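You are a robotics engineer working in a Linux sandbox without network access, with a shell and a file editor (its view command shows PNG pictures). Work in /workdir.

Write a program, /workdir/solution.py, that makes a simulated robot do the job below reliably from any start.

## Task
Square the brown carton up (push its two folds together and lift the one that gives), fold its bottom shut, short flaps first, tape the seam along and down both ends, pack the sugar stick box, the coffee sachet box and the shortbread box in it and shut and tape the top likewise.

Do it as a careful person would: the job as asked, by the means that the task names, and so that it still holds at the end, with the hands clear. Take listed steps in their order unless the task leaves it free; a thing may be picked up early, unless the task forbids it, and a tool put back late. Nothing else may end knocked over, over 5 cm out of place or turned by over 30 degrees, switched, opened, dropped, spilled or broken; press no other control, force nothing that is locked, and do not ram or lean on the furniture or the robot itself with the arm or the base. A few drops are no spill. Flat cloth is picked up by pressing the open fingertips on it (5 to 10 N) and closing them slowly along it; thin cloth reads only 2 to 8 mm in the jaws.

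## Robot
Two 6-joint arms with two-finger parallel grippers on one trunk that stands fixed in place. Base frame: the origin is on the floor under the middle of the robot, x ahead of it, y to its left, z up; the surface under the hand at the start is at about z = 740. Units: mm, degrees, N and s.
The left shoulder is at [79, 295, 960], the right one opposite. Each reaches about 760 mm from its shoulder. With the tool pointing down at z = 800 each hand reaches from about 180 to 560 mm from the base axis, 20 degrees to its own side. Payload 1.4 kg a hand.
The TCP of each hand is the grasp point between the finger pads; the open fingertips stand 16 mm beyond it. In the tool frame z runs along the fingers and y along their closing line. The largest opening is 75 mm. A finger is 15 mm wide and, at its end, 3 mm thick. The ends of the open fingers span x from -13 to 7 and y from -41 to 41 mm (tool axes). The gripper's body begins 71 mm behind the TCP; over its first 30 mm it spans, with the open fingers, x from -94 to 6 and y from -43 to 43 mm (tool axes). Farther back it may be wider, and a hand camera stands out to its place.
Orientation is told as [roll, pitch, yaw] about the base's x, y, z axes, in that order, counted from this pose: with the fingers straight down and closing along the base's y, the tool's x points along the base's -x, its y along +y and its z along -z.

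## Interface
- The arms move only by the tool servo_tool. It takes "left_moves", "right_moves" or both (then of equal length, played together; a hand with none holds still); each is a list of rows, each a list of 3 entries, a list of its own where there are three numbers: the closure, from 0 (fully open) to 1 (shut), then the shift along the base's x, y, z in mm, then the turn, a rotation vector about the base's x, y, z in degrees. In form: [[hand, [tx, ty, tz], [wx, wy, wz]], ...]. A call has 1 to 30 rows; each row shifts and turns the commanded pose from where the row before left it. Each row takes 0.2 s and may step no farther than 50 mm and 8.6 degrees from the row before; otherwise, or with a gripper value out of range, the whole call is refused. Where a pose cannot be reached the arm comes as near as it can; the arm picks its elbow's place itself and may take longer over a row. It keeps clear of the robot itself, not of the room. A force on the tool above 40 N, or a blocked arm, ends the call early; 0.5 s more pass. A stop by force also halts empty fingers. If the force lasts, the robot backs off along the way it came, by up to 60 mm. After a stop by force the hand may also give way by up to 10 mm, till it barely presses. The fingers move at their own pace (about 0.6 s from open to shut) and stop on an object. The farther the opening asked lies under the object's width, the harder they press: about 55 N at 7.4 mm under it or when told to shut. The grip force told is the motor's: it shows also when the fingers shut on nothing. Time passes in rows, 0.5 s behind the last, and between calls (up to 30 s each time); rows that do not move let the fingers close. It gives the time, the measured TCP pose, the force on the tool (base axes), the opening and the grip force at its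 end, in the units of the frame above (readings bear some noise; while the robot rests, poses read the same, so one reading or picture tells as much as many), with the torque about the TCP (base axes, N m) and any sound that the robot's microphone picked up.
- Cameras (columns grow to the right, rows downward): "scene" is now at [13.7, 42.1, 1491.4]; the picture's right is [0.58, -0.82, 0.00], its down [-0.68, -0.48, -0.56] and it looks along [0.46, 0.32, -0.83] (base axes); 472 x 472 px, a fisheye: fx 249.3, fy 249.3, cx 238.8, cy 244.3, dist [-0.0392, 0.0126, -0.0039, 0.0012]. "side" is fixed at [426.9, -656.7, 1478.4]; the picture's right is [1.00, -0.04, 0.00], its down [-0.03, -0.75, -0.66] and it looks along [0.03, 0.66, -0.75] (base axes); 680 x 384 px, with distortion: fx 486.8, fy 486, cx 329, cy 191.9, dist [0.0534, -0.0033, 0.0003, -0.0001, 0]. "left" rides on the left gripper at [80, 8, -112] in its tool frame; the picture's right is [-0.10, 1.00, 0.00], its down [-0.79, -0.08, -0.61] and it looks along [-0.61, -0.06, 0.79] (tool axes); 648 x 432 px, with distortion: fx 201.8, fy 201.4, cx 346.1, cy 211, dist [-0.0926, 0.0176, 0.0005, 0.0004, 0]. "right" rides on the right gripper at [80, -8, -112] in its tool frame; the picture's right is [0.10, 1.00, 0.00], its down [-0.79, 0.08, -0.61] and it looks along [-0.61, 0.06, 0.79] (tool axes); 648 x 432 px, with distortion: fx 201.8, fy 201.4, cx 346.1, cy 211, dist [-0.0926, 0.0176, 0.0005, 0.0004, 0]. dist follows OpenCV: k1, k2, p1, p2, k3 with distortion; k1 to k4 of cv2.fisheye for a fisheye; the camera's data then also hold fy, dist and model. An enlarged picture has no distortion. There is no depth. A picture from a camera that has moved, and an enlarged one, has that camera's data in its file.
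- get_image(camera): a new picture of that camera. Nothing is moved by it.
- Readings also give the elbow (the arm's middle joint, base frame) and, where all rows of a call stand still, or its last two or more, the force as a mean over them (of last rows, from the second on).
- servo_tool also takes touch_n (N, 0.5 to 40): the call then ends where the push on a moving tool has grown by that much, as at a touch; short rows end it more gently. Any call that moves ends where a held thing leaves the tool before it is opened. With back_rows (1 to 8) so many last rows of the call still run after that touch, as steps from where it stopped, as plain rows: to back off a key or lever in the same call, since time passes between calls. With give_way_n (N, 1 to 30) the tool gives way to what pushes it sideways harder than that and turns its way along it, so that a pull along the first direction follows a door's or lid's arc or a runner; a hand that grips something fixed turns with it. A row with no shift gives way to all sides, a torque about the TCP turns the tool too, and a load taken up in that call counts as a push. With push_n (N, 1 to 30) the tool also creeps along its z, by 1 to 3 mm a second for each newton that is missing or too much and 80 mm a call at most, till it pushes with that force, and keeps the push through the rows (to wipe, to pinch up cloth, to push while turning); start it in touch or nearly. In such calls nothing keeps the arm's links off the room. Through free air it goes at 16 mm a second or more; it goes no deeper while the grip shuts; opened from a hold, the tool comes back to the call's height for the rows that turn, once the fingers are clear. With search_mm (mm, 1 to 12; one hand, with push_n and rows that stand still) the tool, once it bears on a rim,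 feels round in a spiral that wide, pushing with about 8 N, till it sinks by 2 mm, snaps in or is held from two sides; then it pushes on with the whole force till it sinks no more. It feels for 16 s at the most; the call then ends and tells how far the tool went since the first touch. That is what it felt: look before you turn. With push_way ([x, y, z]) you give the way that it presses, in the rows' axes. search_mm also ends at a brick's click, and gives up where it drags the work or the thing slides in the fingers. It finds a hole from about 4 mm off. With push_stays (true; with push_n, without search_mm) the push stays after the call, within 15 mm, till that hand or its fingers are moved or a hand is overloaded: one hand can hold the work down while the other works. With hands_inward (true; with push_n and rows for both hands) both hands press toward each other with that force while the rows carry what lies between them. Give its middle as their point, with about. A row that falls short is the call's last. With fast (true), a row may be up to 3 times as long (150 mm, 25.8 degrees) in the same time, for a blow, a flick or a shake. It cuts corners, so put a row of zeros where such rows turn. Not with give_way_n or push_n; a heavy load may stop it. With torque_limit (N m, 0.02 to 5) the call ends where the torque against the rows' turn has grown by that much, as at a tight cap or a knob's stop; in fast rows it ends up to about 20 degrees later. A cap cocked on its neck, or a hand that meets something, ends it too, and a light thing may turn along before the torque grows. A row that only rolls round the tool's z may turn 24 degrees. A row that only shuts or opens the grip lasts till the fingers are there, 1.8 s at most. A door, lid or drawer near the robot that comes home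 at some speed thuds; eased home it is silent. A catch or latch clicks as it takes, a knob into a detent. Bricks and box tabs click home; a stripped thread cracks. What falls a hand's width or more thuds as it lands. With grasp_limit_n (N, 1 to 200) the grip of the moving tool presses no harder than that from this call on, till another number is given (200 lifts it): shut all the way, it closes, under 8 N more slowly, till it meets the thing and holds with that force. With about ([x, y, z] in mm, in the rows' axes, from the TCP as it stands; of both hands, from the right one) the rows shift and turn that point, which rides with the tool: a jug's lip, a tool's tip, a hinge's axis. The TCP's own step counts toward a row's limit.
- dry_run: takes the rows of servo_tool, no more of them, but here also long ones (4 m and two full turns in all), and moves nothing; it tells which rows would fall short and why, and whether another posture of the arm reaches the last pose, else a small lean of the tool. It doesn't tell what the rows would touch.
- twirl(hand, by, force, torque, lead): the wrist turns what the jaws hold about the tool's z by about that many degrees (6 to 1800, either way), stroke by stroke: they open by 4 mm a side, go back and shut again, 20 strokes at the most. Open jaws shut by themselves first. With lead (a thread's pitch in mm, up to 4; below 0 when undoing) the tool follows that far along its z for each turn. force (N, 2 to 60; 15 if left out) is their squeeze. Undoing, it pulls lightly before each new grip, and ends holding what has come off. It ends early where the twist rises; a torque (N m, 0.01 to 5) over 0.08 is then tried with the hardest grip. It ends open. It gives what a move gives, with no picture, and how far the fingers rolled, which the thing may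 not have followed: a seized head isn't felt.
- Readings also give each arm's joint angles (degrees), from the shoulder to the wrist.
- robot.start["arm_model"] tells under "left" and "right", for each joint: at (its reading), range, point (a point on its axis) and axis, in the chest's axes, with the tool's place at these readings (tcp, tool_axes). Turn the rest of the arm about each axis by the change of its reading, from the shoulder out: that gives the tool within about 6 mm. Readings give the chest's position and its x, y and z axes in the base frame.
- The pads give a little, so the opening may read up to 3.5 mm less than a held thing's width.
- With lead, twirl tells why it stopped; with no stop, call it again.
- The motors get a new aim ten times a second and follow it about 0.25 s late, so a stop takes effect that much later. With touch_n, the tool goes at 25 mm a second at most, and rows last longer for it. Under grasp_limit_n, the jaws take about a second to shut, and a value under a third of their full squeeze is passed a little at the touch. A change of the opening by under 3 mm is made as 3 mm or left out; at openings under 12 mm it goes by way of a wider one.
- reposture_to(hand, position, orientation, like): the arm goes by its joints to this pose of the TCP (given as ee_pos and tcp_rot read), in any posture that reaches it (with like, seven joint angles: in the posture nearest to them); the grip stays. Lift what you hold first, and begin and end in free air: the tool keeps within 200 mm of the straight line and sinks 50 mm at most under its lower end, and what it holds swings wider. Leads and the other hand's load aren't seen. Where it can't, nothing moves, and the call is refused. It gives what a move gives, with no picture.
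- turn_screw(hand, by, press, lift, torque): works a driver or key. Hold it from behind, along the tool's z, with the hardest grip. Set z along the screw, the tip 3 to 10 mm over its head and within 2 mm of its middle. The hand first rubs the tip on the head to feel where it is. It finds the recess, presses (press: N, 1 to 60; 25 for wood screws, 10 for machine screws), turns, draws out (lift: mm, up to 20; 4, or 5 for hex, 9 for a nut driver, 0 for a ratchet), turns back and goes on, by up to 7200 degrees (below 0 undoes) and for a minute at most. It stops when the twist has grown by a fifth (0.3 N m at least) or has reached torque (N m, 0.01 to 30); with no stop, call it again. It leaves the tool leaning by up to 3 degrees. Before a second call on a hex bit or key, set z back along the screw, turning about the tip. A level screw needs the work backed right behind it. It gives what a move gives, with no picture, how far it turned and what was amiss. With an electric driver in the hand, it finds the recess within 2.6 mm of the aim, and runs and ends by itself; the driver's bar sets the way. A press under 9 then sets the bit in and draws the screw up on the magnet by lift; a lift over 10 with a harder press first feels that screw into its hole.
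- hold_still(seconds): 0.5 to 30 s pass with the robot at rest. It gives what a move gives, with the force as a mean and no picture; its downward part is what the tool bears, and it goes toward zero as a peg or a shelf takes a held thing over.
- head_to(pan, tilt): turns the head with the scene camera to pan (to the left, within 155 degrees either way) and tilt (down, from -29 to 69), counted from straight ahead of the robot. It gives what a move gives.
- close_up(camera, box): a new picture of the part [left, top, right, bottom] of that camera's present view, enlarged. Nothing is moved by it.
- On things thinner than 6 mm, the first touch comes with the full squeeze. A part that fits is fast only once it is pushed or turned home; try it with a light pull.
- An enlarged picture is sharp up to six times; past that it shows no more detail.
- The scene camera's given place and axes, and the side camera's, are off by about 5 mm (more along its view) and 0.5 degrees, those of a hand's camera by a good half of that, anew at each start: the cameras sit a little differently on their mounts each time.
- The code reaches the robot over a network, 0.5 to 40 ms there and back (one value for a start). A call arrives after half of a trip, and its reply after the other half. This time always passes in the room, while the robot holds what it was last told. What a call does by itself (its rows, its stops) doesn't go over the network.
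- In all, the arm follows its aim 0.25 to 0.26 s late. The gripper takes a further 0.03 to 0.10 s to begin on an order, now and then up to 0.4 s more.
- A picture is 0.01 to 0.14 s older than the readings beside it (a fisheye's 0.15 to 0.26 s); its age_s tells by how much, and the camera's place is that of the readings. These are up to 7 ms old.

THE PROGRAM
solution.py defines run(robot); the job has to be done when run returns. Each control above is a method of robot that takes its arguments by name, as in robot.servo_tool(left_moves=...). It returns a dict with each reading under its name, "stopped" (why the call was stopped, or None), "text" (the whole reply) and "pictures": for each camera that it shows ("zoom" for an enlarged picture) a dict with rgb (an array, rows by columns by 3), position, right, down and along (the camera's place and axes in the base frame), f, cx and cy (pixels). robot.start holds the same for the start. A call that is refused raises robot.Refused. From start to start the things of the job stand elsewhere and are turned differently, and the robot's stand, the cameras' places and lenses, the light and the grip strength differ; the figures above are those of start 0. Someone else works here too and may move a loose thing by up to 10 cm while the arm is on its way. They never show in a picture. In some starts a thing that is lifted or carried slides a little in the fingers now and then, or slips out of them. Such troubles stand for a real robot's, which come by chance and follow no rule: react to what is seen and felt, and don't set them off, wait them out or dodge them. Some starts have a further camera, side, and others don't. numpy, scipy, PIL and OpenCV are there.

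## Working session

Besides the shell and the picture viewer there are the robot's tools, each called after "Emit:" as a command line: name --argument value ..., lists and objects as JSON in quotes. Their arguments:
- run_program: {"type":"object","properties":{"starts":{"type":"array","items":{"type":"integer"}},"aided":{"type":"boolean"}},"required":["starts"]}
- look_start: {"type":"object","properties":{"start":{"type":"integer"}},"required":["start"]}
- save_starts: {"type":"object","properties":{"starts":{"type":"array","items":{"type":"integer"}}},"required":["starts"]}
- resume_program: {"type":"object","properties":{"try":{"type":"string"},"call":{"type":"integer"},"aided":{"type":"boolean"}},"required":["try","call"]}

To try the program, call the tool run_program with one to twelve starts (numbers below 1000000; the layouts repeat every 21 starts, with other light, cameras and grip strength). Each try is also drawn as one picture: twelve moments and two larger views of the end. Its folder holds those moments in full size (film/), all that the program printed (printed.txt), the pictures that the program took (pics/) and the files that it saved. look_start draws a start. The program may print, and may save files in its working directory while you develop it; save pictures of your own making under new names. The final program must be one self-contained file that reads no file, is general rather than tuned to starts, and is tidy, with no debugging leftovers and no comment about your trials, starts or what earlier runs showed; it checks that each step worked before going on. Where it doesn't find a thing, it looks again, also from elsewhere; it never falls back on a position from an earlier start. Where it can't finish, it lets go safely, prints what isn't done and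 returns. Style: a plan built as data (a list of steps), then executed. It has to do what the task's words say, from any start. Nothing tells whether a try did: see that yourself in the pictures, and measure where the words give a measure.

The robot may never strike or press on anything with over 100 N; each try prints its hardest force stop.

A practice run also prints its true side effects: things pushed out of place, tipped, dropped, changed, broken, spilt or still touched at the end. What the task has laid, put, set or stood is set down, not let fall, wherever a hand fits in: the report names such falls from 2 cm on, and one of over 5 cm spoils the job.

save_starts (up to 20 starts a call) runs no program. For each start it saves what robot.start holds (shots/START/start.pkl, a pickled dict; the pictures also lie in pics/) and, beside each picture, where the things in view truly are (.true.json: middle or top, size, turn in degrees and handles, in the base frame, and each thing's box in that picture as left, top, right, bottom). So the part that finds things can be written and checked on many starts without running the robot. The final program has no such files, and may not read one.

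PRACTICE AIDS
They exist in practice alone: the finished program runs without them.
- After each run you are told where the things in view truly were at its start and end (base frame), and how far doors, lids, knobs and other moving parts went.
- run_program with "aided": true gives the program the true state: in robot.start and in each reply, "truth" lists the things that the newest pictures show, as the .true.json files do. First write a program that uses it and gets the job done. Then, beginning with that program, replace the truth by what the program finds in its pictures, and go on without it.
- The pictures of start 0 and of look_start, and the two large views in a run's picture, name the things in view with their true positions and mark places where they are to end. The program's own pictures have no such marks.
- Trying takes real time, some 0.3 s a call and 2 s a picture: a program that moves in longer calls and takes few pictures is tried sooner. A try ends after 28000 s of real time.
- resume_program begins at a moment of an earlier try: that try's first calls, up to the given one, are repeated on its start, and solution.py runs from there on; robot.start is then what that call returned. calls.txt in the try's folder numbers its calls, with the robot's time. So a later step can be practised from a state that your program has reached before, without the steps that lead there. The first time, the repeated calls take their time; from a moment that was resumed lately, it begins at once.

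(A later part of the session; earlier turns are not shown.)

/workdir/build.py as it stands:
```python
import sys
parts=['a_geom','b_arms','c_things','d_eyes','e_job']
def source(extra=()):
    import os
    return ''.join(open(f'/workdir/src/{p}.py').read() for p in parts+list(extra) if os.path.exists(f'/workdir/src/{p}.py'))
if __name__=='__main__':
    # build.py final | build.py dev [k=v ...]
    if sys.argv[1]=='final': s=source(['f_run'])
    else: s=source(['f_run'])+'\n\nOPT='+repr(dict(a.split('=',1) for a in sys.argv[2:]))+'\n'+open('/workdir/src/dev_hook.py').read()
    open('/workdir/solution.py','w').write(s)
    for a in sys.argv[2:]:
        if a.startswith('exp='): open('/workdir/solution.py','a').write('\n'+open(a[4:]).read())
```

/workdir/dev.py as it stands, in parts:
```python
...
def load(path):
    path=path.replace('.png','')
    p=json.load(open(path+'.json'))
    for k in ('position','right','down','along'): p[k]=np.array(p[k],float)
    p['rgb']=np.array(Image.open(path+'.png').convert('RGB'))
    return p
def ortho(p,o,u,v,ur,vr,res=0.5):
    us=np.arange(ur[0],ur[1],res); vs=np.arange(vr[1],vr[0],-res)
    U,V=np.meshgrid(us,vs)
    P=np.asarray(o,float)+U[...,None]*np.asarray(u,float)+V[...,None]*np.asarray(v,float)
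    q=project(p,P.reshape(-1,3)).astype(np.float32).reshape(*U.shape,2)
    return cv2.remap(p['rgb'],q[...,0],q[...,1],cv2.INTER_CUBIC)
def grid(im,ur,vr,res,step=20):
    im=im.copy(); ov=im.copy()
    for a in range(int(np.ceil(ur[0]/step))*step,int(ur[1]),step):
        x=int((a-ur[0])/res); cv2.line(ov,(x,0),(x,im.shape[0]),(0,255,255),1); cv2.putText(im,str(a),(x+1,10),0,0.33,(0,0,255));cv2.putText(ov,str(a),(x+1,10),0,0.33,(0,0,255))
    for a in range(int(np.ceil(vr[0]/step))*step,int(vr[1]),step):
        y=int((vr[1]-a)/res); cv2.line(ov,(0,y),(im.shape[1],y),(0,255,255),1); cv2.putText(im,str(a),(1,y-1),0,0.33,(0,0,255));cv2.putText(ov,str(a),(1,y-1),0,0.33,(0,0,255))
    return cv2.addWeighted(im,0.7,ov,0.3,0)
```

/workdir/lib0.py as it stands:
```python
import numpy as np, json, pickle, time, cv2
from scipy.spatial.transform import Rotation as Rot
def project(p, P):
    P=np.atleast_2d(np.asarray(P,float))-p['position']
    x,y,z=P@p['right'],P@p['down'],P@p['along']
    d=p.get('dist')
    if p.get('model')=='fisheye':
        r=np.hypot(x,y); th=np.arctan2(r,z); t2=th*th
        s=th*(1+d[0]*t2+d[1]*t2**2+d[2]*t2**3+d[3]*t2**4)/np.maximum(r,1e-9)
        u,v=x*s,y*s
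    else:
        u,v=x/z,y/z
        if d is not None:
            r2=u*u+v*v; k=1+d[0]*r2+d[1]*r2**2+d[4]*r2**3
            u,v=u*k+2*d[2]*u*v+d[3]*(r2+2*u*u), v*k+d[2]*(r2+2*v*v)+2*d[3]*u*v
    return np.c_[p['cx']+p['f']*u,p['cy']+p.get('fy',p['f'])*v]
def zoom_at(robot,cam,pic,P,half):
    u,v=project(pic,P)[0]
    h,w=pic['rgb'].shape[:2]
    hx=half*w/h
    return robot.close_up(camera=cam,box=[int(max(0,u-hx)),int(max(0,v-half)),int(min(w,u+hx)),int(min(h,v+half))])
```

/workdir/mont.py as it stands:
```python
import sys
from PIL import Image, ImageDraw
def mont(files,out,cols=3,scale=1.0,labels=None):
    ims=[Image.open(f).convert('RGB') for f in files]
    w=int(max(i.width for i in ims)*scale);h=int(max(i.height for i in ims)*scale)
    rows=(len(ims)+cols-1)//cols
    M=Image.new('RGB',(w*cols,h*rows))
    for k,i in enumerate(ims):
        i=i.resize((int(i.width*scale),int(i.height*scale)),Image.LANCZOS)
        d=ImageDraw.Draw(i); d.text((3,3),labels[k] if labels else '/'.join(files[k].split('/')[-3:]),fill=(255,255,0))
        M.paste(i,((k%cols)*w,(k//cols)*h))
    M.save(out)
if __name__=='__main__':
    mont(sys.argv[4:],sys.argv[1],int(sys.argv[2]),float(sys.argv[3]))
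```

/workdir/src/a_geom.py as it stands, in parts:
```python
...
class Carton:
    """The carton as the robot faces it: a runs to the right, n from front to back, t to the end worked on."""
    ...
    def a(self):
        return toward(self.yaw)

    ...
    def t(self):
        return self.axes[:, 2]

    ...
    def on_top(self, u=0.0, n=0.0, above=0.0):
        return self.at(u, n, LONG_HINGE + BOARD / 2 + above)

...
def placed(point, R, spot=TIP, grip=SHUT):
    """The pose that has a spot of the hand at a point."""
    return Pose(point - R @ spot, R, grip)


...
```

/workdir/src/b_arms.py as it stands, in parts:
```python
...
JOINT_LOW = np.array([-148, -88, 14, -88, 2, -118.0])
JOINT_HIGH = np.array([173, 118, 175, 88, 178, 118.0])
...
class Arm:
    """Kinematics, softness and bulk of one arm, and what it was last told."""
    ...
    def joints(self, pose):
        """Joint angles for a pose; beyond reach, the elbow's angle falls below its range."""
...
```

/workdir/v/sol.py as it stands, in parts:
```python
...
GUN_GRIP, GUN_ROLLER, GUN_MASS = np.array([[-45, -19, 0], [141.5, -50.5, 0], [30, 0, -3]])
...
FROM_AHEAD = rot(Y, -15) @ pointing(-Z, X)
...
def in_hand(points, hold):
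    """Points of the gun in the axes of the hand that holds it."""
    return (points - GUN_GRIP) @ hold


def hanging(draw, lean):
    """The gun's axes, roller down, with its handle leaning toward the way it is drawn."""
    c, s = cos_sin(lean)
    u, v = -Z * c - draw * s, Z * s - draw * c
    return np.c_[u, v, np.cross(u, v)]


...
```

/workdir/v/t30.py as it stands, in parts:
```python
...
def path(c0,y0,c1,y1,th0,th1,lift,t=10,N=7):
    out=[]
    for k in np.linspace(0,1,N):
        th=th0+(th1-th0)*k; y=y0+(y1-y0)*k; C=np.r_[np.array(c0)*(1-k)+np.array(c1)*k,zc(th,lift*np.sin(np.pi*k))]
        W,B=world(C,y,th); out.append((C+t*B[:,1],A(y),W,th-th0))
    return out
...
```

Emit:
resume_program --try "093_start1" --call 136 --aided true

```text
start 1: the program ran to its end; ended at 377 s after 32 calls; force stops 0; side effects: order coffee broken; order carton back bottom is still touched; order carton front bottom is still touched; order gun is still touched; picture: runs/098_start1/film.png
truly, at the start (base frame, mm): brown carton middle [471.0, -60.0, 742.0], turned -88.0 degrees; sugar stick box middle [330.0, 179.0, 758.0], turned 31.0 degrees; brown carton inside top [427.0, -62.0, 828.0], turned -88.0 degrees; coffee sachet box middle [462.0, 197.0, 760.0], turned -97.0 degrees; shortbread box middle [582.0, 190.0, 757.0], turned 12.0 degrees; brown carton left bottom flap middle [380.0, -29.0, 749.0], turned to 0.0 degrees (shut 90.0, open 0.0); brown carton front bottom flap middle [377.0, -64.0, 742.0], turned to 0.0 degrees (shut 90.0, open 0.0); brown carton back bottom flap middle [384.0, -234.0, 752.0], turned to 0.0 degrees (shut 90.0, open 0.0); brown carton left wall middle [470.0, -25.0, 749.0], turned to 2.0 degrees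 (shut 90.0, open 0.0); brown carton right bottom flap middle [390.0, -269.0, 745.0], turned to -0.0 degrees (shut 90.0, open 0.0); brown carton back wall middle [478.0, -230.0, 752.0], turned to 178.0 degrees (shut 90.0, open 0.0); brown carton left top flap middle [559.0, -21.0, 749.0], turned to 0.0 degrees (shut 90.0, open 0.0); brown carton right wall middle [480.0, -265.0, 745.0], turned to 2.0 degrees (shut 90.0, open 0.0); brown carton front top flap middle [565.0, -56.0, 742.0], turned to 0.0 degrees (shut 90.0, open 0.0); brown carton back top flap middle [572.0, -226.0, 752.0], turned to 0.0 degrees (shut 90.0, open 0.0); brown carton right top flap middle [570.0, -261.0, 745.0], turned to -0.0 degrees (shut 90.0, open 0.0)
truly, at the end (base frame, mm): brown carton middle [363.0, -121.0, 876.0], turned -45.0 degrees; sugar stick box middle [330.0, 179.0, 758.0], turned 31.0 degrees; brown carton inside top [424.0, -59.0, 921.0], turned -45.0 degrees; coffee sachet box middle [457.0, 250.0, 760.0], turned -135.0 degrees; shortbread box middle [582.0, 190.0, 757.0], turned 12.0 degrees; brown carton left bottom flap middle [367.0, -3.0, 920.0], turned to 93.8 degrees (shut 90.0, open 0.0); brown carton left wall middle [336.0, 27.0, 876.0], turned to 90.8 degrees (shut 90.0, open 0.0); red tape gun middle [517.0, -164.0, 1053.0], turned -69.0 degrees; brown carton back bottom flap middle [453.0, -26.0, 927.0], turned to 90.3 degrees (shut 90.0, open 0.0); brown carton front bottom flap middle [393.0, -90.0, 928.0], turned to 89.1 degrees (shut 90.0, open 0.0); brown carton back wall middle [483.0, 4.0, 876.0], turned to 89.2 degrees (shut 90.0, open 0.0); brown carton left top flap middle [336.0, 27.0, 786.0], turned to 0.5 degrees (shut 90.0, open 0.0);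 brown carton right bottom flap middle [478.0, -114.0, 923.0], turned to 90.0 degrees (shut 90.0, open 0.0); brown carton back top flap middle [483.0, 4.0, 783.0], turned to 0.8 degrees (shut 90.0, open 0.0); brown carton front top flap middle [363.0, -120.0, 783.0], turned to 1.3 degrees (shut 90.0, open 0.0); brown carton right wall middle [510.0, -144.0, 876.0], turned to 90.8 degrees (shut 90.0, open 0.0)
truly, parts that move: brown carton left bottom flap turns from 90 (shut) to 0 (open) degrees: 0 at the start, 0 to 93.8 on the way, 93.8 at the end; brown carton front bottom flap turns from 90 (shut) to 0 (open) degrees: 0 at the start, 0 to 89.6 on the way, 89.1 at the end; brown carton back bottom flap turns from 90 (shut) to 0 (open) degrees: 0 at the start, 0 to 90.3 on the way, 90.3 at the end; brown carton left wall turns from 90 (shut) to 0 (open) degrees: 2 at the start, 2 to 90.8 on the way, 90.8 at the end; brown carton right bottom flap turns from 90 (shut) to 0 (open) degrees: -0 at the start, -0 to 90 on the way, 90 at the end; brown carton back wall turns from 90 (shut) to 0 (open) degrees: 178 at the start, 89.2 to 178 on the way, 89.2 at the end; brown carton left top flap turns from 90 (shut) to 0 (open) degrees: 0 at the start, 0 to 0.5 on the way, 0.5 at the end; brown carton right wall turns from 90 (shut) to 0 (open) degrees: 2 at the start, 2 to 90.8 on the way, 90.8 at the end
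    roller true-read (u,n,z) [ 5.9 19.3  2.6] turn [ 4.5 -3.1  0.7] true [ 86.1 -26.   13.1]
9 #150 t=361 take the tape gun: (423,-58) yaw -45 l94 r90 f89 b90  
   151 draw (423,-58) yaw -45 l94 r90 f89 b90 er[-4. -1. -8.]   rol[144.  -9. -53.] true[146. -12. -63.] turn[-0.  0.  0.]
   153 draw (423,-58) yaw -45 l94 r90 f89 b90 er[-5. -1. -3.]   rol[149.  -1. -43.] true[151.  -5. -52.] turn[-0.  1.  0.]
   155 draw (423,-58) yaw -45 l94 r90 f89 b90 er[-5.  2. -8.]   rol[128.   1. -50.] true[136.  -4. -60.] turn[-0. -1.  0.]
   157 draw (423,-58) yaw -45 l94 r90 f89 b90 er[-8.  5. -7.]   rol[129.  -0. -29.] true[134.  -5. -38.] turn[-0.  0.  0.]
   159 draw (423,-58) yaw -45 l94 r90 f89 b90 er[-10.   8.  -8.]   rol[129.   0. -12.] true[136.  -4. -22.] turn[-0. -1.  0.]
   161 draw (423,-58) yaw -45 l94 r90 f89 b90 er[-4. -1. -9.]   rol[129.  -4.  19.] true[132.  -8.  10.] turn[-1.  1.  1.]
   163 draw (423,-58) yaw -45 l94 r90 f89 b90 er[-4. -1. -9.]   rol[119.  -0.  22.] true[123.  -3.  12.] turn[-1.  1.  1.]
   165 draw (423,-58) yaw -45 l94 r90 f89 b90 er[-3. -1. -7.]   rol[117.   1.  24.] true[122.  -3.  15.] turn[-1.  0.  1.]
   167 draw (423,-58) yaw -45 l94 r90 f89 b90 er[  1. -15. -36.]   rol[128. -24. -16.] true[133. -29. -26.] turn[-1.  1.  1.]
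FAILED tape the bottom: the tape gun is held back | 168 (423,-58) yaw -45 l94 r90 f89 b90
```

```bash
cd /workdir && head -32 runs/098_start1/printed.txt | cut -c1-200
```

```text
    roller true-read (u,n,z) [ 5.9 19.3  2.6] turn [ 4.5 -3.1  0.7] true [ 86.1 -26.   13.1]
9 #150 t=361 take the tape gun: (423,-58) yaw -45 l94 r90 f89 b90  
   151 draw (423,-58) yaw -45 l94 r90 f89 b90 er[-4. -1. -8.]   rol[144.  -9. -53.] true[146. -12. -63.] turn[-0.  0.  0.]
   153 draw (423,-58) yaw -45 l94 r90 f89 b90 er[-5. -1. -3.]   rol[149.  -1. -43.] true[151.  -5. -52.] turn[-0.  1.  0.]
   155 draw (423,-58) yaw -45 l94 r90 f89 b90 er[-5.  2. -8.]   rol[128.   1. -50.] true[136.  -4. -60.] turn[-0. -1.  0.]
   157 draw (423,-58) yaw -45 l94 r90 f89 b90 er[-8.  5. -7.]   rol[129.  -0. -29.] true[134.  -5. -38.] turn[-0.  0.  0.]
   159 draw (423,-58) yaw -45 l94 r90 f89 b90 er[-10.   8.  -8.]   rol[129.   0. -12.] true[136.  -4. -22.] turn[-0. -1.  0.]
   161 draw (423,-58) yaw -45 l94 r90 f89 b90 er[-4. -1. -9.]   rol[129.  -4.  19.] true[132.  -8.  10.] turn[-1.  1.  1.]
   163 draw (423,-58) yaw -45 l94 r90 f89 b90 er[-4. -1. -9.]   rol[119.  -0.  22.] true[123.  -3.  12.] turn[-1.  1.  1.]
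   165 draw (423,-58) yaw -45 l94 r90 f89 b90 er[-3. -1. -7.]   rol[117.   1.  24.] true[122.  -3.  15.] turn[-1.  0.  1.]
   167 draw (423,-58) yaw -45 l94 r90 f89 b90 er[  1. -15. -36.]   rol[128. -24. -16.] true[133. -29. -26.] turn[-1.  1.  1.]
FAILED tape the bottom: the tape gun is held back | 168 (423,-58) yaw -45 l94 r90 f89 b90
```

```bash
cd /workdir && python3 -c "
import pickle,numpy as np
for r in ('096','097','098'):
  for l in pickle.load(open(f'runs/{r}_start1/looks.pkl','rb'))[2:11]:
    T=l['truth']; g=T.get('red tape gun',{}); R=l['reading']
    print(r,l['kind'],l['n'],[T.get(k+' bottom flap',{}).get('now') for k in ('front','back','left','right')],T.get('right wall',{}).get('now'),g.get('centre'),g.get('tilt'),R['right_wrist_force'],R['right_grip_width'],R['left_wrist_force'])
"; cat runs/096_start1/printed.txt | head -0; python3 mont.py v/a.png 3 .8 $(ls runs/098_start1/pics/*.png | tail -9 | head -6)
```

```text
096 carton 148 [89.7, 90.3, 93.8, 90.0] 90.8 [468.0, -154.0, 1092.0] 96 [1.0, 0.7, 2.3] 21.8 [-1.7, -0.6, 11.6]
096 roller 149 [89.7, 90.3, 93.8, 90.0] 90.8 [468.0, -154.0, 1092.0] 96 [1.0, 0.7, 2.3] 21.8 [-1.7, -0.6, 11.6]
096 tape 152 [89.3, 90.3, 93.8, 90.0] 90.8 [555.0, -197.0, 1022.0] 88 [11.7, -2.1, -1.0] 21.8 [-1.2, -0.4, 12.0]
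096 tape 154 [89.3, 90.3, 93.8, 90.0] 90.8 [557.0, -197.0, 1034.0] 88 [-2.3, 0.6, -6.7] 21.8 [-1.4, 0.1, 12.0]
096 tape 156 [89.3, 90.3, 93.8, 90.0] 90.8 [546.0, -185.0, 1036.0] 89 [-5.1, -2.1, -9.2] 21.8 [-2.0, 1.4, 12.1]
096 tape 158 [89.4, 90.3, 93.8, 90.0] 90.8 [523.0, -163.0, 1081.0] 89 [-6.3, -0.1, -8.8] 21.8 [-0.5, -1.3, 11.2]
096 tape 160 [89.3, 90.3, 93.8, 90.0] 90.8 [506.0, -146.0, 1103.0] 87 [10.0, 0.9, 3.9] 21.8 [-1.4, 0.2, 10.9]
096 tape 162 [89.6, 90.3, 93.8, 90.0] 90.8 [447.0, -83.0, 1090.0] 87 [2.5, 0.5, 2.9] 21.8 [-1.3, 0.1, 11.9]
096 tape 166 [89.6, 90.3, 93.8, 90.0] 90.7 [288.0, 79.0, 1072.0] 86 [-0.2, -0.3, 0.5] 21.8 [0.2, 1.4, 17.2]
097 carton 148 [89.5, 90.3, 93.8, 90.0] 90.8 [464.0, -155.0, 1092.0] 95 [1.8, -0.1, 1.6] 21.8 [-1.1, -0.7, 11.2]
097 roller 149 [89.5, 90.3, 93.8, 90.0] 90.8 [464.0, -155.0, 1092.0] 95 [1.8, -0.1, 1.6] 21.8 [-1.1, -0.7, 11.2]
097 tape 152 [89.2, 90.3, 93.8, 90.0] 90.8 [553.0, -196.0, 1019.0] 88 [4.2, -1.2, -2.5] 21.8 [-1.6, -0.1, 11.8]
097 tape 154 [89.2, 90.3, 93.8, 90.0] 90.8 [560.0, -196.0, 1029.0] 89 [-4.7, 0.4, -6.5] 21.8 [-1.3, 0.0, 12.0]
097 tape 156 [89.2, 90.3, 93.8, 90.0] 90.8 [549.0, -183.0, 1022.0] 88 [3.5, -2.9, -5.6] 21.8 [-1.9, 1.2, 12.1]
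097 tape 158 [89.2, 90.3, 93.8, 90.0] 90.8 [550.0, -183.0, 1041.0] 88 [7.1, -1.0, -4.4] 21.8 [-1.3, -0.2, 11.9]
097 tape 160 [89.2, 90.3, 93.8, 90.0] 90.8 [550.0, -183.0, 1062.0] 88 [-1.2, -2.6, -7.6] 21.8 [-2.1, 0.7, 11.4]
097 tape 162 [89.1, 90.3, 93.8, 90.0] 90.8 [511.0, -146.0, 1100.0] 87 [3.1, 1.1, -1.8] 21.8 [-1.3, 0.1, 12.1]
097 tape 164 [89.1, 90.3, 93.8, 90.0] 90.8 [511.0, -144.0, 1100.0] 87 [-0.9, -1.1, -5.9] 21.8 [-1.1, -1.0, 11.1]
098 carton 148 [89.5, 90.3, 93.8, 90.0] 90.8 [464.0, -155.0, 1092.0] 95 [0.6, 0.9, 1.2] 21.8 [-1.8, -0.5, 11.6]
098 roller 149 [89.5, 90.3, 93.8, 90.0] 90.8 [464.0, -155.0, 1092.0] 95 [0.6, 0.9, 1.2] 21.8 [-1.8, -0.5, 11.6]
098 tape 152 [89.2, 90.3, 93.8, 90.0] 90.8 [552.0, -196.0, 1011.0] 88 [8.6, -1.4, -1.1] 21.8 [-1.7, -0.2, 11.9]
098 tape 154 [89.2, 90.3, 93.8, 90.0] 90.8 [559.0, -194.0, 1022.0] 88 [8.2, -0.9, -0.6] 21.8 [-1.1, -0.2, 11.9]
098 tape 156 [89.2, 90.3, 93.8, 90.0] 90.8 [550.0, -183.0, 1014.0] 88 [12.1, -1.9, -0.3] 21.8 [-1.7, 0.5, 12.1]
098 tape 158 [89.2, 90.3, 93.8, 90.0] 90.8 [550.0, -184.0, 1035.0] 88 [-1.4, -1.8, -4.8] 21.8 [-1.0, -0.4, 11.9]
098 tape 160 [89.2, 90.3, 93.8, 90.0] 90.8 [552.0, -185.0, 1051.0] 88 [-1.2, -1.8, -5.8] 21.8 [-2.1, 0.7, 11.3]
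098 tape 162 [89.1, 90.3, 93.8, 90.0] 90.8 [524.0, -159.0, 1089.0] 87 [8.0, 0.7, 1.0] 21.8 [-1.1, -0.1, 12.1]
098 tape 164 [89.1, 90.3, 93.8, 90.0] 90.8 [519.0, -148.0, 1092.0] 87 [6.6, 0.3, -0.9] 21.8 [-1.0, -1.0, 11.1]
```

View /workdir/v/a.png

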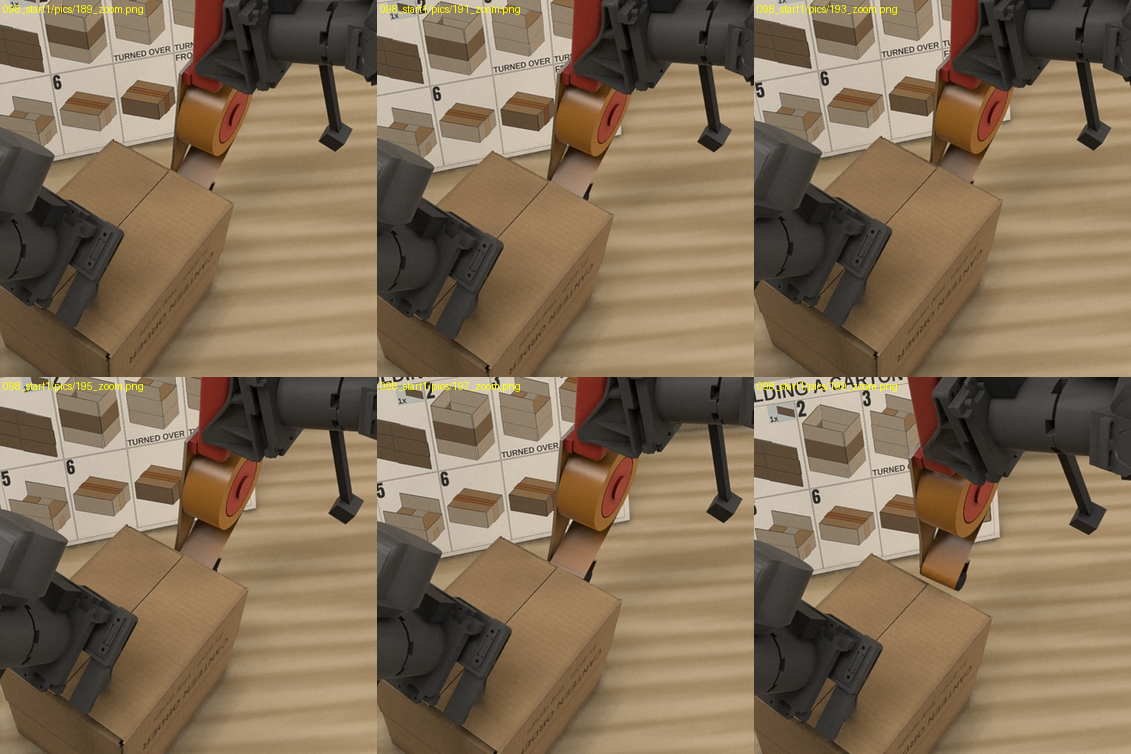

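```bash
cd /workdir && ls runs/098_start1/pics/*.png | head -4; grep -n "def ortho" -A14 dev.py; ls v/*gun* 2>/dev/null; for r in 066 073 077; do echo $r; cat runs/${r}_start1/printed.txt | cut -c1-220; done
```

```text
runs/098_start1/pics/172_zoom.png
runs/098_start1/pics/174_zoom.png
runs/098_start1/pics/184_zoom.png
runs/098_start1/pics/185_zoom.png
10:def ortho(p,o,u,v,ur,vr,res=0.5):
11-    us=np.arange(ur[0],ur[1],res); vs=np.arange(vr[1],vr[0],-res)
12-    U,V=np.meshgrid(us,vs)
13-    P=np.asarray(o,float)+U[...,None]*np.asarray(u,float)+V[...,None]*np.asarray(v,float)
14-    q=project(p,P.reshape(-1,3)).astype(np.float32).reshape(*U.shape,2)
15-    return cv2.remap(p['rgb'],q[...,0],q[...,1],cv2.INTER_CUBIC)
16-def grid(im,ur,vr,res,step=20):
17-    im=im.copy(); ov=im.copy()
18-    for a in range(int(np.ceil(ur[0]/step))*step,int(ur[1]),step):
19-        x=int((a-ur[0])/res); cv2.line(ov,(x,0),(x,im.shape[0]),(0,255,255),1); cv2.putText(im,str(a),(x+1,10),0,0.33,(0,0,255));cv2.putText(ov,str(a),(x+1,10),0,0.33,(0,0,255))
20-    for a in range(int(np.ceil(vr[0]/step))*step,int(vr[1]),step):
21-        y=int((vr[1]-a)/res); cv2.line(ov,(0,y),(im.shape[1],y),(0,255,255),1); cv2.putText(im,str(a),(1,y-1),0,0.33,(0,0,255));cv2.putText(ov,str(a),(1,y-1),0,0.33,(0,0,255))
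22-    return cv2.addWeighted(im,0.7,ov,0.3,0)
066
112 held [ 427. -107.  876.] yaw -68 az 0 tz -90 bb=90 fb=90 ft=4 lb=93 lW=89 rb=90 el[ 41. -38.  66.] er[-11.  -1. -40.]
116 3 roller(u,n,z)=[123.2   1.  -53.6] psi=4 F[ 2.3 -3.5 -5.5] [ 429. -106.  876.] yaw -68 az 0 tz -90 bb=90 fb=89 ft=3 lb=93 lW=89 rb=90 el[ 38. -34.  63.] er[ -0. -22. -36.]
     [('red tape gun', {'centre': [494.0, -261.0, 1024.0], 'yaw': -57.0, 'tilt': 91, 'foot_top_z': [863.0, 1185.0], 'n': 116})]
119 5 roller(u,n,z)=[108.3   1.6 -53.2] psi=2 F[ 2.7 -2.5 -3.4] [425. -92. 876.] yaw -67 az 0 tz -90 bb=90 fb=88 ft=2 lb=93 lW=89 rb=90 el[ 35. -33.  60.] er[  3. -26. -33.]
     [('red tape gun', {'centre': [491.0, -252.0, 1022.0], 'yaw': -50.0, 'tilt': 92, 'foot_top_z': [863.0, 1182.0], 'n': 119})]
122 8 roller(u,n,z)=[ 71.5  -2.  -51.8] psi=-3 F[ 3.  -3.2 -4.1] [409. -58. 876.] yaw -67 az 0 tz -90 bb=90 fb=88 ft=2 lb=93 lW=91 rb=90 el[ 32. -28.  56.] er[  4. -24. -29.]
     [('red tape gun', {'centre': [482.0, -229.0, 1019.0], 'yaw': 6.0, 'tilt': 91, 'foot_top_z': [864.0, 1173.0], 'n': 122})]
125 up roller(u,n,z)=[ 71.2  -6.4 -23.9] psi=-3 F[ 0.2 -4.2 -6.3] [409. -58. 876.] yaw -67 az 0 tz -90 bb=90 fb=88 ft=2 lb=93 lW=91 rb=90 el[ 32. -29.  56.] er[  4. -24. -37.]
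     [('red tape gun', {'centre': [480.0, -229.0, 1046.0], 'yaw': -17.0, 'tilt': 90, 'foot_top_z': [892.0, 1200.0], 'n': 125})]
128 edge roller(u,n,z)=[105.1  -1.9   8.5] psi=8 F[-0.7 -1.2 -6.6] [409. -58. 876.] yaw -67 az 0 tz -90 bb=90 fb=88 ft=2 lb=93 lW=91 rb=90 el[ 40. -39.  67.] er[ -7.  -1. -46.]
     [('red tape gun', {'centre': [484.0, -233.0, 1087.0], 'yaw': -61.0, 'tilt': 91, 'foot_top_z': [925.0, 1250.0], 'n': 128})]
132 top roller(u,n,z)=[ 78.  -27.1 -28. ] psi=32 F[ 3.6  2.2 -0.2] [409. -58. 876.] yaw -67 az 0 tz -90 bb=90 fb=88 ft=2 lb=93 lW=91 rb=90 el[ 40. -39.  67.] er[ -5. -17. -30.]
     [('red tape gun', {'centre': [442.0, -154.0, 1049.0], 'yaw': -74.0, 'tilt': 85, 'foot_top_z': [885.0, 1212.0], 'n': 132})]
073
111 wall roller(u,n,z)=[132.2   4.5 -31.9] psi=4 heard: rip [ 431. -106.  876.] yaw -43 az 0 tz -90 bb=90 fb=90 ft=2 lb=93 lW=88 rb=90 el[ 40. -40.  61.] er[ 15. -24. -22.]
114 up roller(u,n,z)=[131.8   3.6  -3.9] psi=4 heard: rip [ 431. -106.  876.] yaw -43 az 0 tz -90 bb=90 fb=90 ft=2 lb=93 lW=88 rb=90 el[ 40. -40.  61.] er[ 17. -24. -28.]
117 over roller(u,n,z)=[112.4  -0.   19.8] psi=17  [ 431. -105.  876.] yaw -43 az 0 tz -90 bb=90 fb=90 ft=2 lb=93 lW=88 rb=90 el[ 40. -40.  61.] er[ -5.  -1. -40.]
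120 top roller(u,n,z)=[32.1  3.9 14.9] psi=26 heard: rip, rip, rip [ 432. -105.  876.] yaw -43 az 0 tz -90 bb=90 fb=90 ft=2 lb=93 lW=88 rb=90 el[ 40. -40.  61.] er[ 4.  0. 13.]
121 waiting [ 430. -102.  876.] yaw -43 az 0 tz -90 bb=90 fb=90 ft=2? lb=93 lW=88 rb=90 el[1. 0. 2.] er[ 4.  0. 13.]
124 end roller(u,n,z)=[-114.    -0.5   12.7] psi=49 heard: rip, rip, rip, rip [ 430. -102.  876.] yaw -43 az 0 tz -90 bb=90 fb=90 ft=2? lb=93 lW=88 rb=90 el[1. 0. 2.] er[ 2. -5.  1.]
125 held [ 430. -102.  876.] yaw -43 az 0 tz -90 bb=90 fb=90 ft=2 lb=93 lW=88 rb=90 el[ 21. -30.  81.] er[ 2. -5.  0.]
128 round roller(u,n,z)=[-137.1    3.2   -2.4] psi=50  [ 430. -102.  876.] yaw -43 az 0 tz -90 bb=90 fb=90 ft=2 lb=93 lW=88 rb=90 el[ 21. -30.  81.] er[ -4.   1. -21.]
131 in roller(u,n,z)=[-132.5    5.    -3.8] psi=50 heard: rip [ 430. -103.  876.] yaw -42 az 0 tz -90 bb=90 fb=90 ft=2 lb=93 lW=88 rb=90 el[ 21. -30.  81.] er[-20.  25. -16.]
134 down roller(u,n,z)=[-133.2    5.8  -33.7] psi=50  [ 430. -103.  876.] yaw -42 az 0 tz -90 bb=90 fb=90 ft=2 lb=93 lW=88 rb=90 el[ 22. -30.  80.] er[-20.  25. -12.]
137 tilt35 roller(u,n,z)=[-137.2    7.3  -35.7] psi=35 heard: snap [ 430. -104.  876.] yaw -43 az 0 tz -90 bb=90 fb=90 ft=2 lb=93 lW=88 rb=90 el[ 21. -30.  80.] er[-18.  18. -21.]
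140 tilt20 roller(u,n,z)=[-143.5   11.5  -31.5] psi=19  [ 430. -104.  876.] yaw -43 az 0 tz -90 bb=90 fb=90 ft=2 lb=93 lW=88 rb=90 el[ 21. -30.  80.] er[-21.  19. -23.]
143 away roller(u,n,z)=[-166.2   -3.2  -43.5] psi=21  [ 430. -104.  876.] yaw -43 az 0 tz -90 bb=90 fb=90 ft=2 lb=93 lW=88 rb=90 el[ 21. -30.  80.] er[ -8.  -4. -37.]
077
109 wall roller(u,n,z)=[132.2   4.5 -31.9] psi=4 heard: rip [ 431. -106.  876.] yaw -43 az 0 tz -90 bb=90 fb=90 ft=2 lb=93 lW=88 rb=90 el[ 40. -40.  61.] er[ 15. -24. -22.]
110 up roller(u,n,z)=[131.8   4.   -4.1] psi=3  [ 431. -106.  876.] yaw -43 az 0 tz -90 bb=90 fb=90 ft=2 lb=93 lW=88 rb=90 el[ 40. -40.  61.] er[ 17. -24. -28.]
111 over roller(u,n,z)=[111.5  -1.2  19.5] psi=17  [ 431. -105.  876.] yaw -43 az 0 tz -90 bb=90 fb=90 ft=2 lb=93 lW=88 rb=90 el[ 40. -40.  61.] er[ -6.  -1. -40.]
112 top roller(u,n,z)=[48.   4.3 15.2] psi=26 heard: rip, rip, rip [ 432. -105.  876.] yaw -43 az 0 tz -90 bb=90 fb=90 ft=2 lb=93 lW=88 rb=90 el[ 40. -40.  61.] er[ 5. -1. 14.]
113 held [ 430. -104.  876.] yaw -43 az 0 tz -90 bb=90 fb=90 ft=2 lb=93 lW=88 rb=90 el[ 19. -26.  79.] er[ 4. -0. 13.]
114 end roller(u,n,z)=[-112.9   -2.1   12.5] psi=49 heard: rip, rip, rip, rip [ 430. -104.  876.] yaw -43 az 0 tz -90 bb=90 fb=90 ft=2 lb=93 lW=88 rb=90 el[ 18. -26.  79.] er[ 2. -6.  0.]
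115 round roller(u,n,z)=[-137.5    3.3   -4.2] psi=54  [ 430. -104.  876.] yaw -43 az 0 tz -90 bb=90 fb=90 ft=2 lb=93 lW=88 rb=90 el[ 18. -26.  79.] er[ -4.   0. -21.]
118 in roller(u,n,z)=[-129.3   -1.2   -4.1] psi=55 heard: rip [ 432. -106.  876.] yaw -42 az 0 tz -90 bb=90 fb=90 lb=93 lW=88 rb=90 el[ 20. -28.  79.] er[-18.  22. -16.]
119 down roller(u,n,z)=[-129.4   -0.6  -13.5] psi=55  [ 432. -106.  876.] yaw -42 az 0 tz -90 bb=90 fb=90 lb=93 lW=88 rb=90 el[ 20. -28.  79.] er[-18.  21. -12.]
120 down roller(u,n,z)=[-129.9    0.   -25.4] psi=55 heard: rip [ 432. -106.  876.] yaw -42 az 0 tz -90 bb=90 fb=90 lb=93 lW=88 rb=90 el[ 20. -28.  79.] er[-18.  21. -12.]
121 down roller(u,n,z)=[-129.8   -0.1  -35. ] psi=54  [ 432. -106.  876.] yaw -42 az 0 tz -90 bb=90 fb=90 lb=93 lW=88 rb=90 el[ 20. -28.  79.] er[-18.  21. -11.]
122 down roller(u,n,z)=[-130.1    0.   -44.6] psi=54 heard: rip [ 432. -106.  876.] yaw -42 az 0 tz -90 bb=90 fb=90 lb=93 lW=88 rb=90 el[ 20. -28.  79.] er[-19.  21. -10.]
124  roller(u,n,z)=[-130.1    0.   -44.6] psi=54 heard: rip [ 432. -106.  876.] yaw -42 az 0 tz -90 bb=90 fb=90 lb=93 lW=88 rb=90 el[ 20. -28.  79.] er[-19.  21. -10.]
125 tilt35 roller(u,n,z)=[-133.9    3.3  -48.5] psi=35 heard: snap [ 432. -106.  876.] yaw -42 az 0 tz -90 bb=90 fb=90 lb=93 lW=88 rb=90 el[ 20. -28.  79.] er[-17.  16. -21.]
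126 away roller(u,n,z)=[-165.7   -0.8  -52.3] psi=35  [ 432. -106.  876.] yaw -42 az 0 tz -90 bb=90 fb=90 lb=93 lW=88 rb=90 el[ 20. -28.  79.] er[ -6.  -3. -28.]
```

```bash
cd /workdir && cat > v/t51.py <<'E'
import sys,pickle,json,glob; sys.path.insert(0,'/workdir')
import numpy as np,cv2
from dev import *
from PIL import Image
L=pickle.load(open('runs/098_start1/looks.pkl','rb')); F=sorted(glob.glob('runs/098_start1/pics/*.png'))
l=L[0]; p=dict(l['pic'],rgb=np.array(Image.open(F[0]).convert('RGB'))); t=l['truth']['red tape gun']; print(t)
y=np.radians(t['yaw']); u=np.array([np.cos(y),np.sin(y),0]); v=np.array([-u[1],u[0],0])
ims=[]
for z in (742,769,796):
    ims.append(grid(ortho(p,[*t['centre'][:2],z],u,v,(-170,170),(-80,80),.35),(-170,170),(-80,80),.35))
Image.fromarray(np.vstack(ims[:1]+ims[2:])).save('v/a.png')
E
python3 v/t51.py
```

```text
Traceback (most recent call last):
  File "/workdir/v/t51.py", line 6, in <module>
    l=L[0]; p=dict(l['pic'],rgb=np.array(Image.open(F[0]).convert('RGB'))); t=l['truth']['red tape gun']; print(t)
                                                                              ~~~~~~~~~~^^^^^^^^^^^^^^^^
KeyError: 'red tape gun'
```

View /workdir/v/a.png

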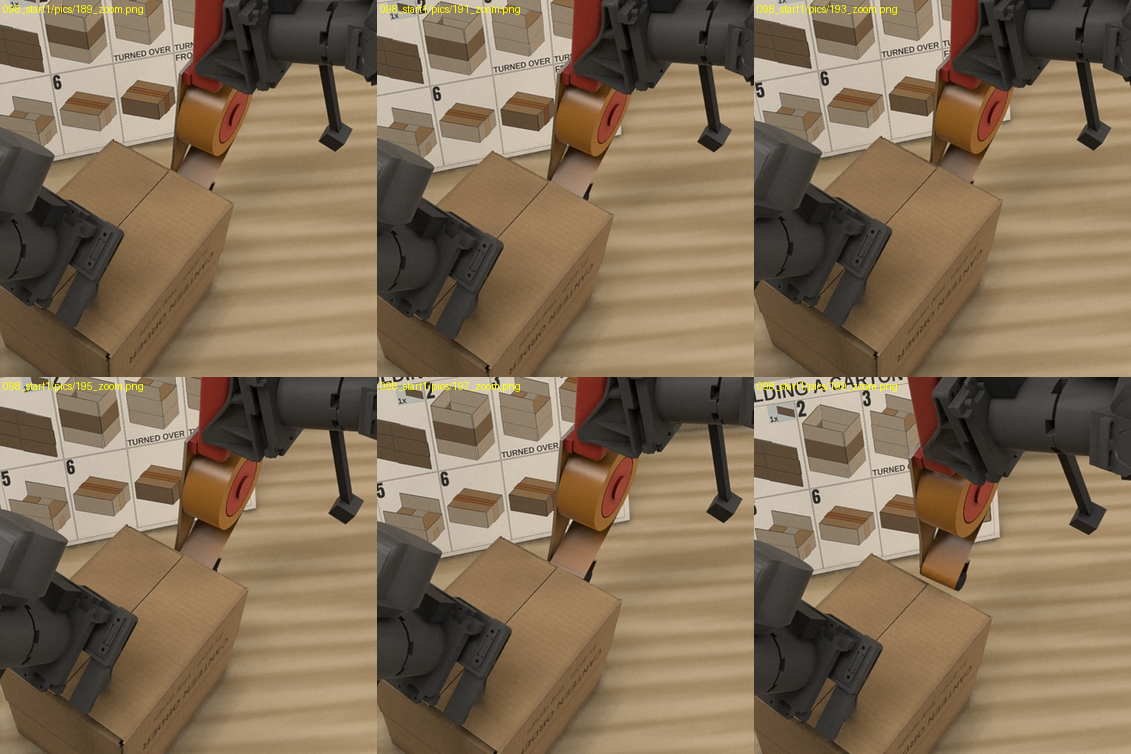

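```bash
cd /workdir && python3 -c "
import pickle
for l in pickle.load(open('runs/098_start1/looks.pkl','rb'))[:3]: print(l['kind'],l['n'],list(l['truth']))"; python3 mont.py v/a.png 2 1 runs/098_start1/pics/17[24]_zoom.png; ls runs/01[5-9]*/pics/ | head -60
```

```text
gun 137 ['brown carton', 'sugar stick box', 'inside', 'coffee sachet box', 'shortbread box', 'left bottom flap', 'front bottom flap', 'back bottom flap', 'left wall', 'right bottom flap', 'back wall', 'left top flap', 'right wall', 'front top flap', 'back top flap', 'right top flap']
gun 139 ['brown carton', 'sugar stick box', 'inside', 'coffee sachet box', 'shortbread box', 'left bottom flap', 'front bottom flap', 'back bottom flap', 'left wall', 'right bottom flap', 'back wall', 'left top flap', 'right wall', 'front top flap', 'back top flap', 'red tape gun']
carton 148 ['brown carton', 'sugar stick box', 'inside', 'coffee sachet box', 'shortbread box', 'left bottom flap', 'front bottom flap', 'back bottom flap', 'left wall', 'right bottom flap', 'back wall', 'left top flap', 'right wall', 'front top flap', 'back top flap', 'red tape gun']
runs/015_start1/pics/:
000_left.json
000_left.png
000_right.json
000_right.png
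000_scene.json
000_scene.png
000_side.json
000_side.png
003_scene.json
003_scene.png
004_zoom.json
004_zoom.png

runs/016_start11/pics/:
000_left.json
000_left.png
000_right.json
000_right.png
000_scene.json
000_scene.png
000_side.json
000_side.png
003_right.json
003_right.png
006_right.json
006_right.png
009_right.json
009_right.png
010_side.json
010_side.png
011_scene.json
011_scene.png
012_zoom.json
012_zoom.png

runs/017_start11/pics/:
000_left.json
000_left.png
000_right.json
000_right.png
000_scene.json
000_scene.png
000_side.json
000_side.png
003_right.json
003_right.png
006_right.json
006_right.png
009_right.json
009_right.png
010_side.json
010_side.png
011_scene.json
011_scene.png
012_zoom.json
012_zoom.png

runs/018_start11/pics/:
013_zoom.json
```

View /workdir/v/a.png

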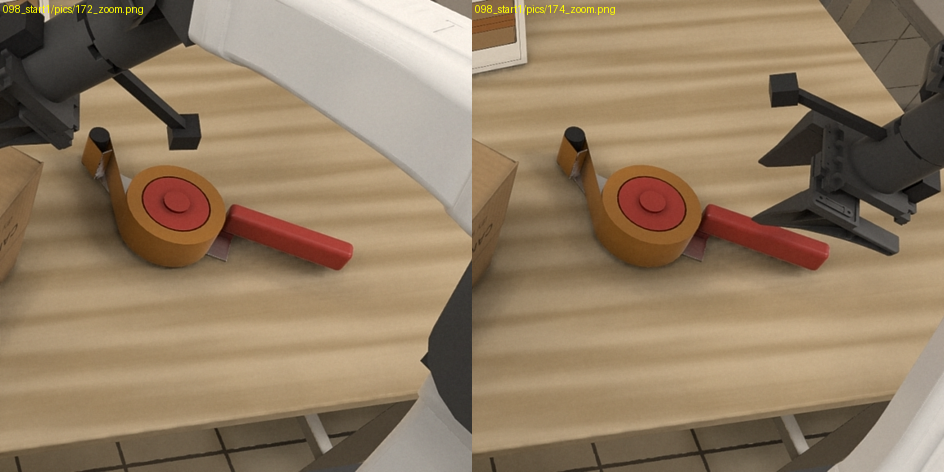

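```bash
cd /workdir && sed -n 1,9p dev.py; cat > v/t51.py <<'E'
import sys,pickle,json,glob; sys.path.insert(0,'/workdir')
import numpy as np,cv2
from dev import *
from PIL import Image
y=np.radians(9); u=np.array([np.cos(y),np.sin(y),0]); v=np.array([-u[1],u[0],0])
ims=[]
for f in ('006_right','009_right','012_zoom'):
    p=load('runs/016_start11/pics/'+f)
    ims.append(grid(ortho(p,[540,-490,742],u,v,(-170,200),(-90,80),.4),(-170,200),(-90,80),.4))
Image.fromarray(np.vstack(ims)).save('v/a.png')
E
python3 v/t51.py
```

```text
import json, numpy as np, cv2
from PIL import Image
from lib0 import project
def load(path):
    path=path.replace('.png','')
    p=json.load(open(path+'.json'))
    for k in ('position','right','down','along'): p[k]=np.array(p[k],float)
    p['rgb']=np.array(Image.open(path+'.png').convert('RGB'))
    return p
```

View /workdir/v/a.png

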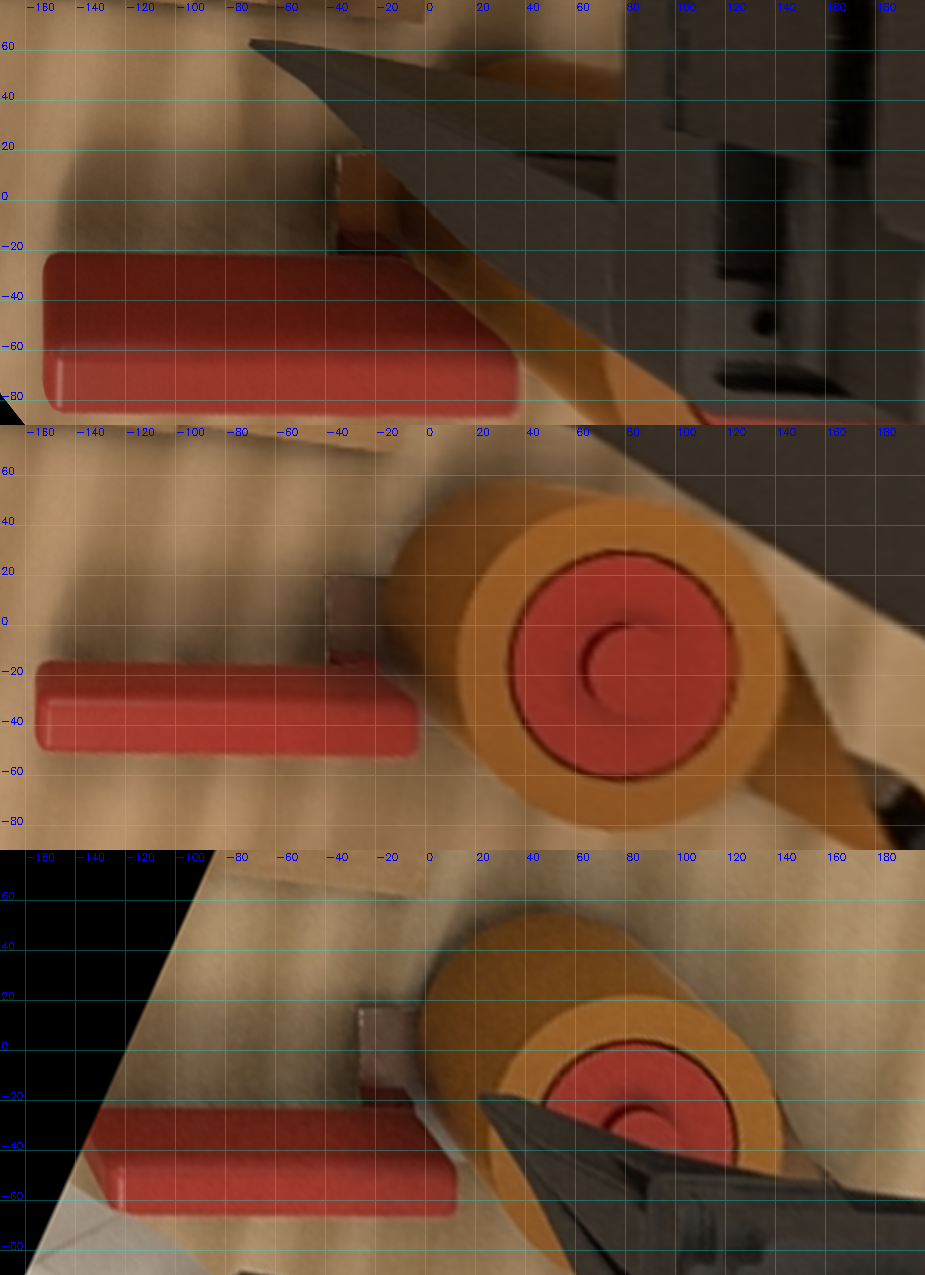

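```bash
cd /workdir && cat > v/t52.py <<'E'
import sys; sys.path.insert(0,'/workdir')
import build; exec(build.source())
np.set_printoptions(precision=0,suppress=True,linewidth=200)
R=Arm('right')
for x in (420,450):
 for fl,fo in ((False,0),(True,0)):
  c=Carton(x,-55,-45,0,90,fl)
  for z in (-46,-10):
    out=[]
    for lean in range(-50,11,5):
        p=placed(c.on_top(135.5,0,z),hanging(-c.a,lean)@FROM_AHEAD,in_hand(GUN_ROLLER,FROM_AHEAD))
        q=R.joints(p); m=np.minimum(q-JOINT_LOW,JOINT_HIGH-q); out.append(f'{lean}:{m.min():.0f}q{m.argmin()}')
    print(x,fl,z,*out)
E
python3 v/t52.py
```

```text
420 False -46 -50:20q4 -45:22q4 -40:24q4 -35:27q4 -30:29q4 -25:32q4 -20:35q4 -15:38q4 -10:41q4 -5:44q4 0:48q4 5:52q4 10:56q4
420 False -10 -50:20q4 -45:22q4 -40:24q4 -35:27q4 -30:29q4 -25:32q4 -20:35q4 -15:38q4 -10:41q4 -5:44q4 0:48q4 5:52q4 10:56q4
420 True -46 -50:20q4 -45:22q4 -40:24q4 -35:27q4 -30:29q4 -25:32q4 -20:35q4 -15:38q4 -10:41q4 -5:44q4 0:48q4 5:52q4 10:49q2
420 True -10 -50:20q4 -45:22q4 -40:24q4 -35:27q4 -30:29q4 -25:32q4 -20:35q4 -15:38q4 -10:41q4 -5:44q4 0:48q4 5:52q4 10:54q2
450 False -46 -50:21q4 -45:23q4 -40:25q4 -35:27q4 -30:30q4 -25:32q4 -20:35q4 -15:38q4 -10:41q4 -5:44q4 0:48q4 5:51q4 10:55q4
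450 False -10 -50:21q4 -45:23q4 -40:25q4 -35:27q4 -30:30q4 -25:32q4 -20:35q4 -15:38q4 -10:41q4 -5:44q4 0:48q4 5:51q4 10:55q4
450 True -46 -50:21q4 -45:23q4 -40:25q4 -35:27q4 -30:30q4 -25:32q4 -20:35q4 -15:38q4 -10:41q4 -5:44q4 0:48q4 5:51q4 10:55q4
450 True -10 -50:21q4 -45:23q4 -40:25q4 -35:27q4 -30:30q4 -25:32q4 -20:35q4 -15:38q4 -10:41q4 -5:44q4 0:48q4 5:51q4 10:55q4
```

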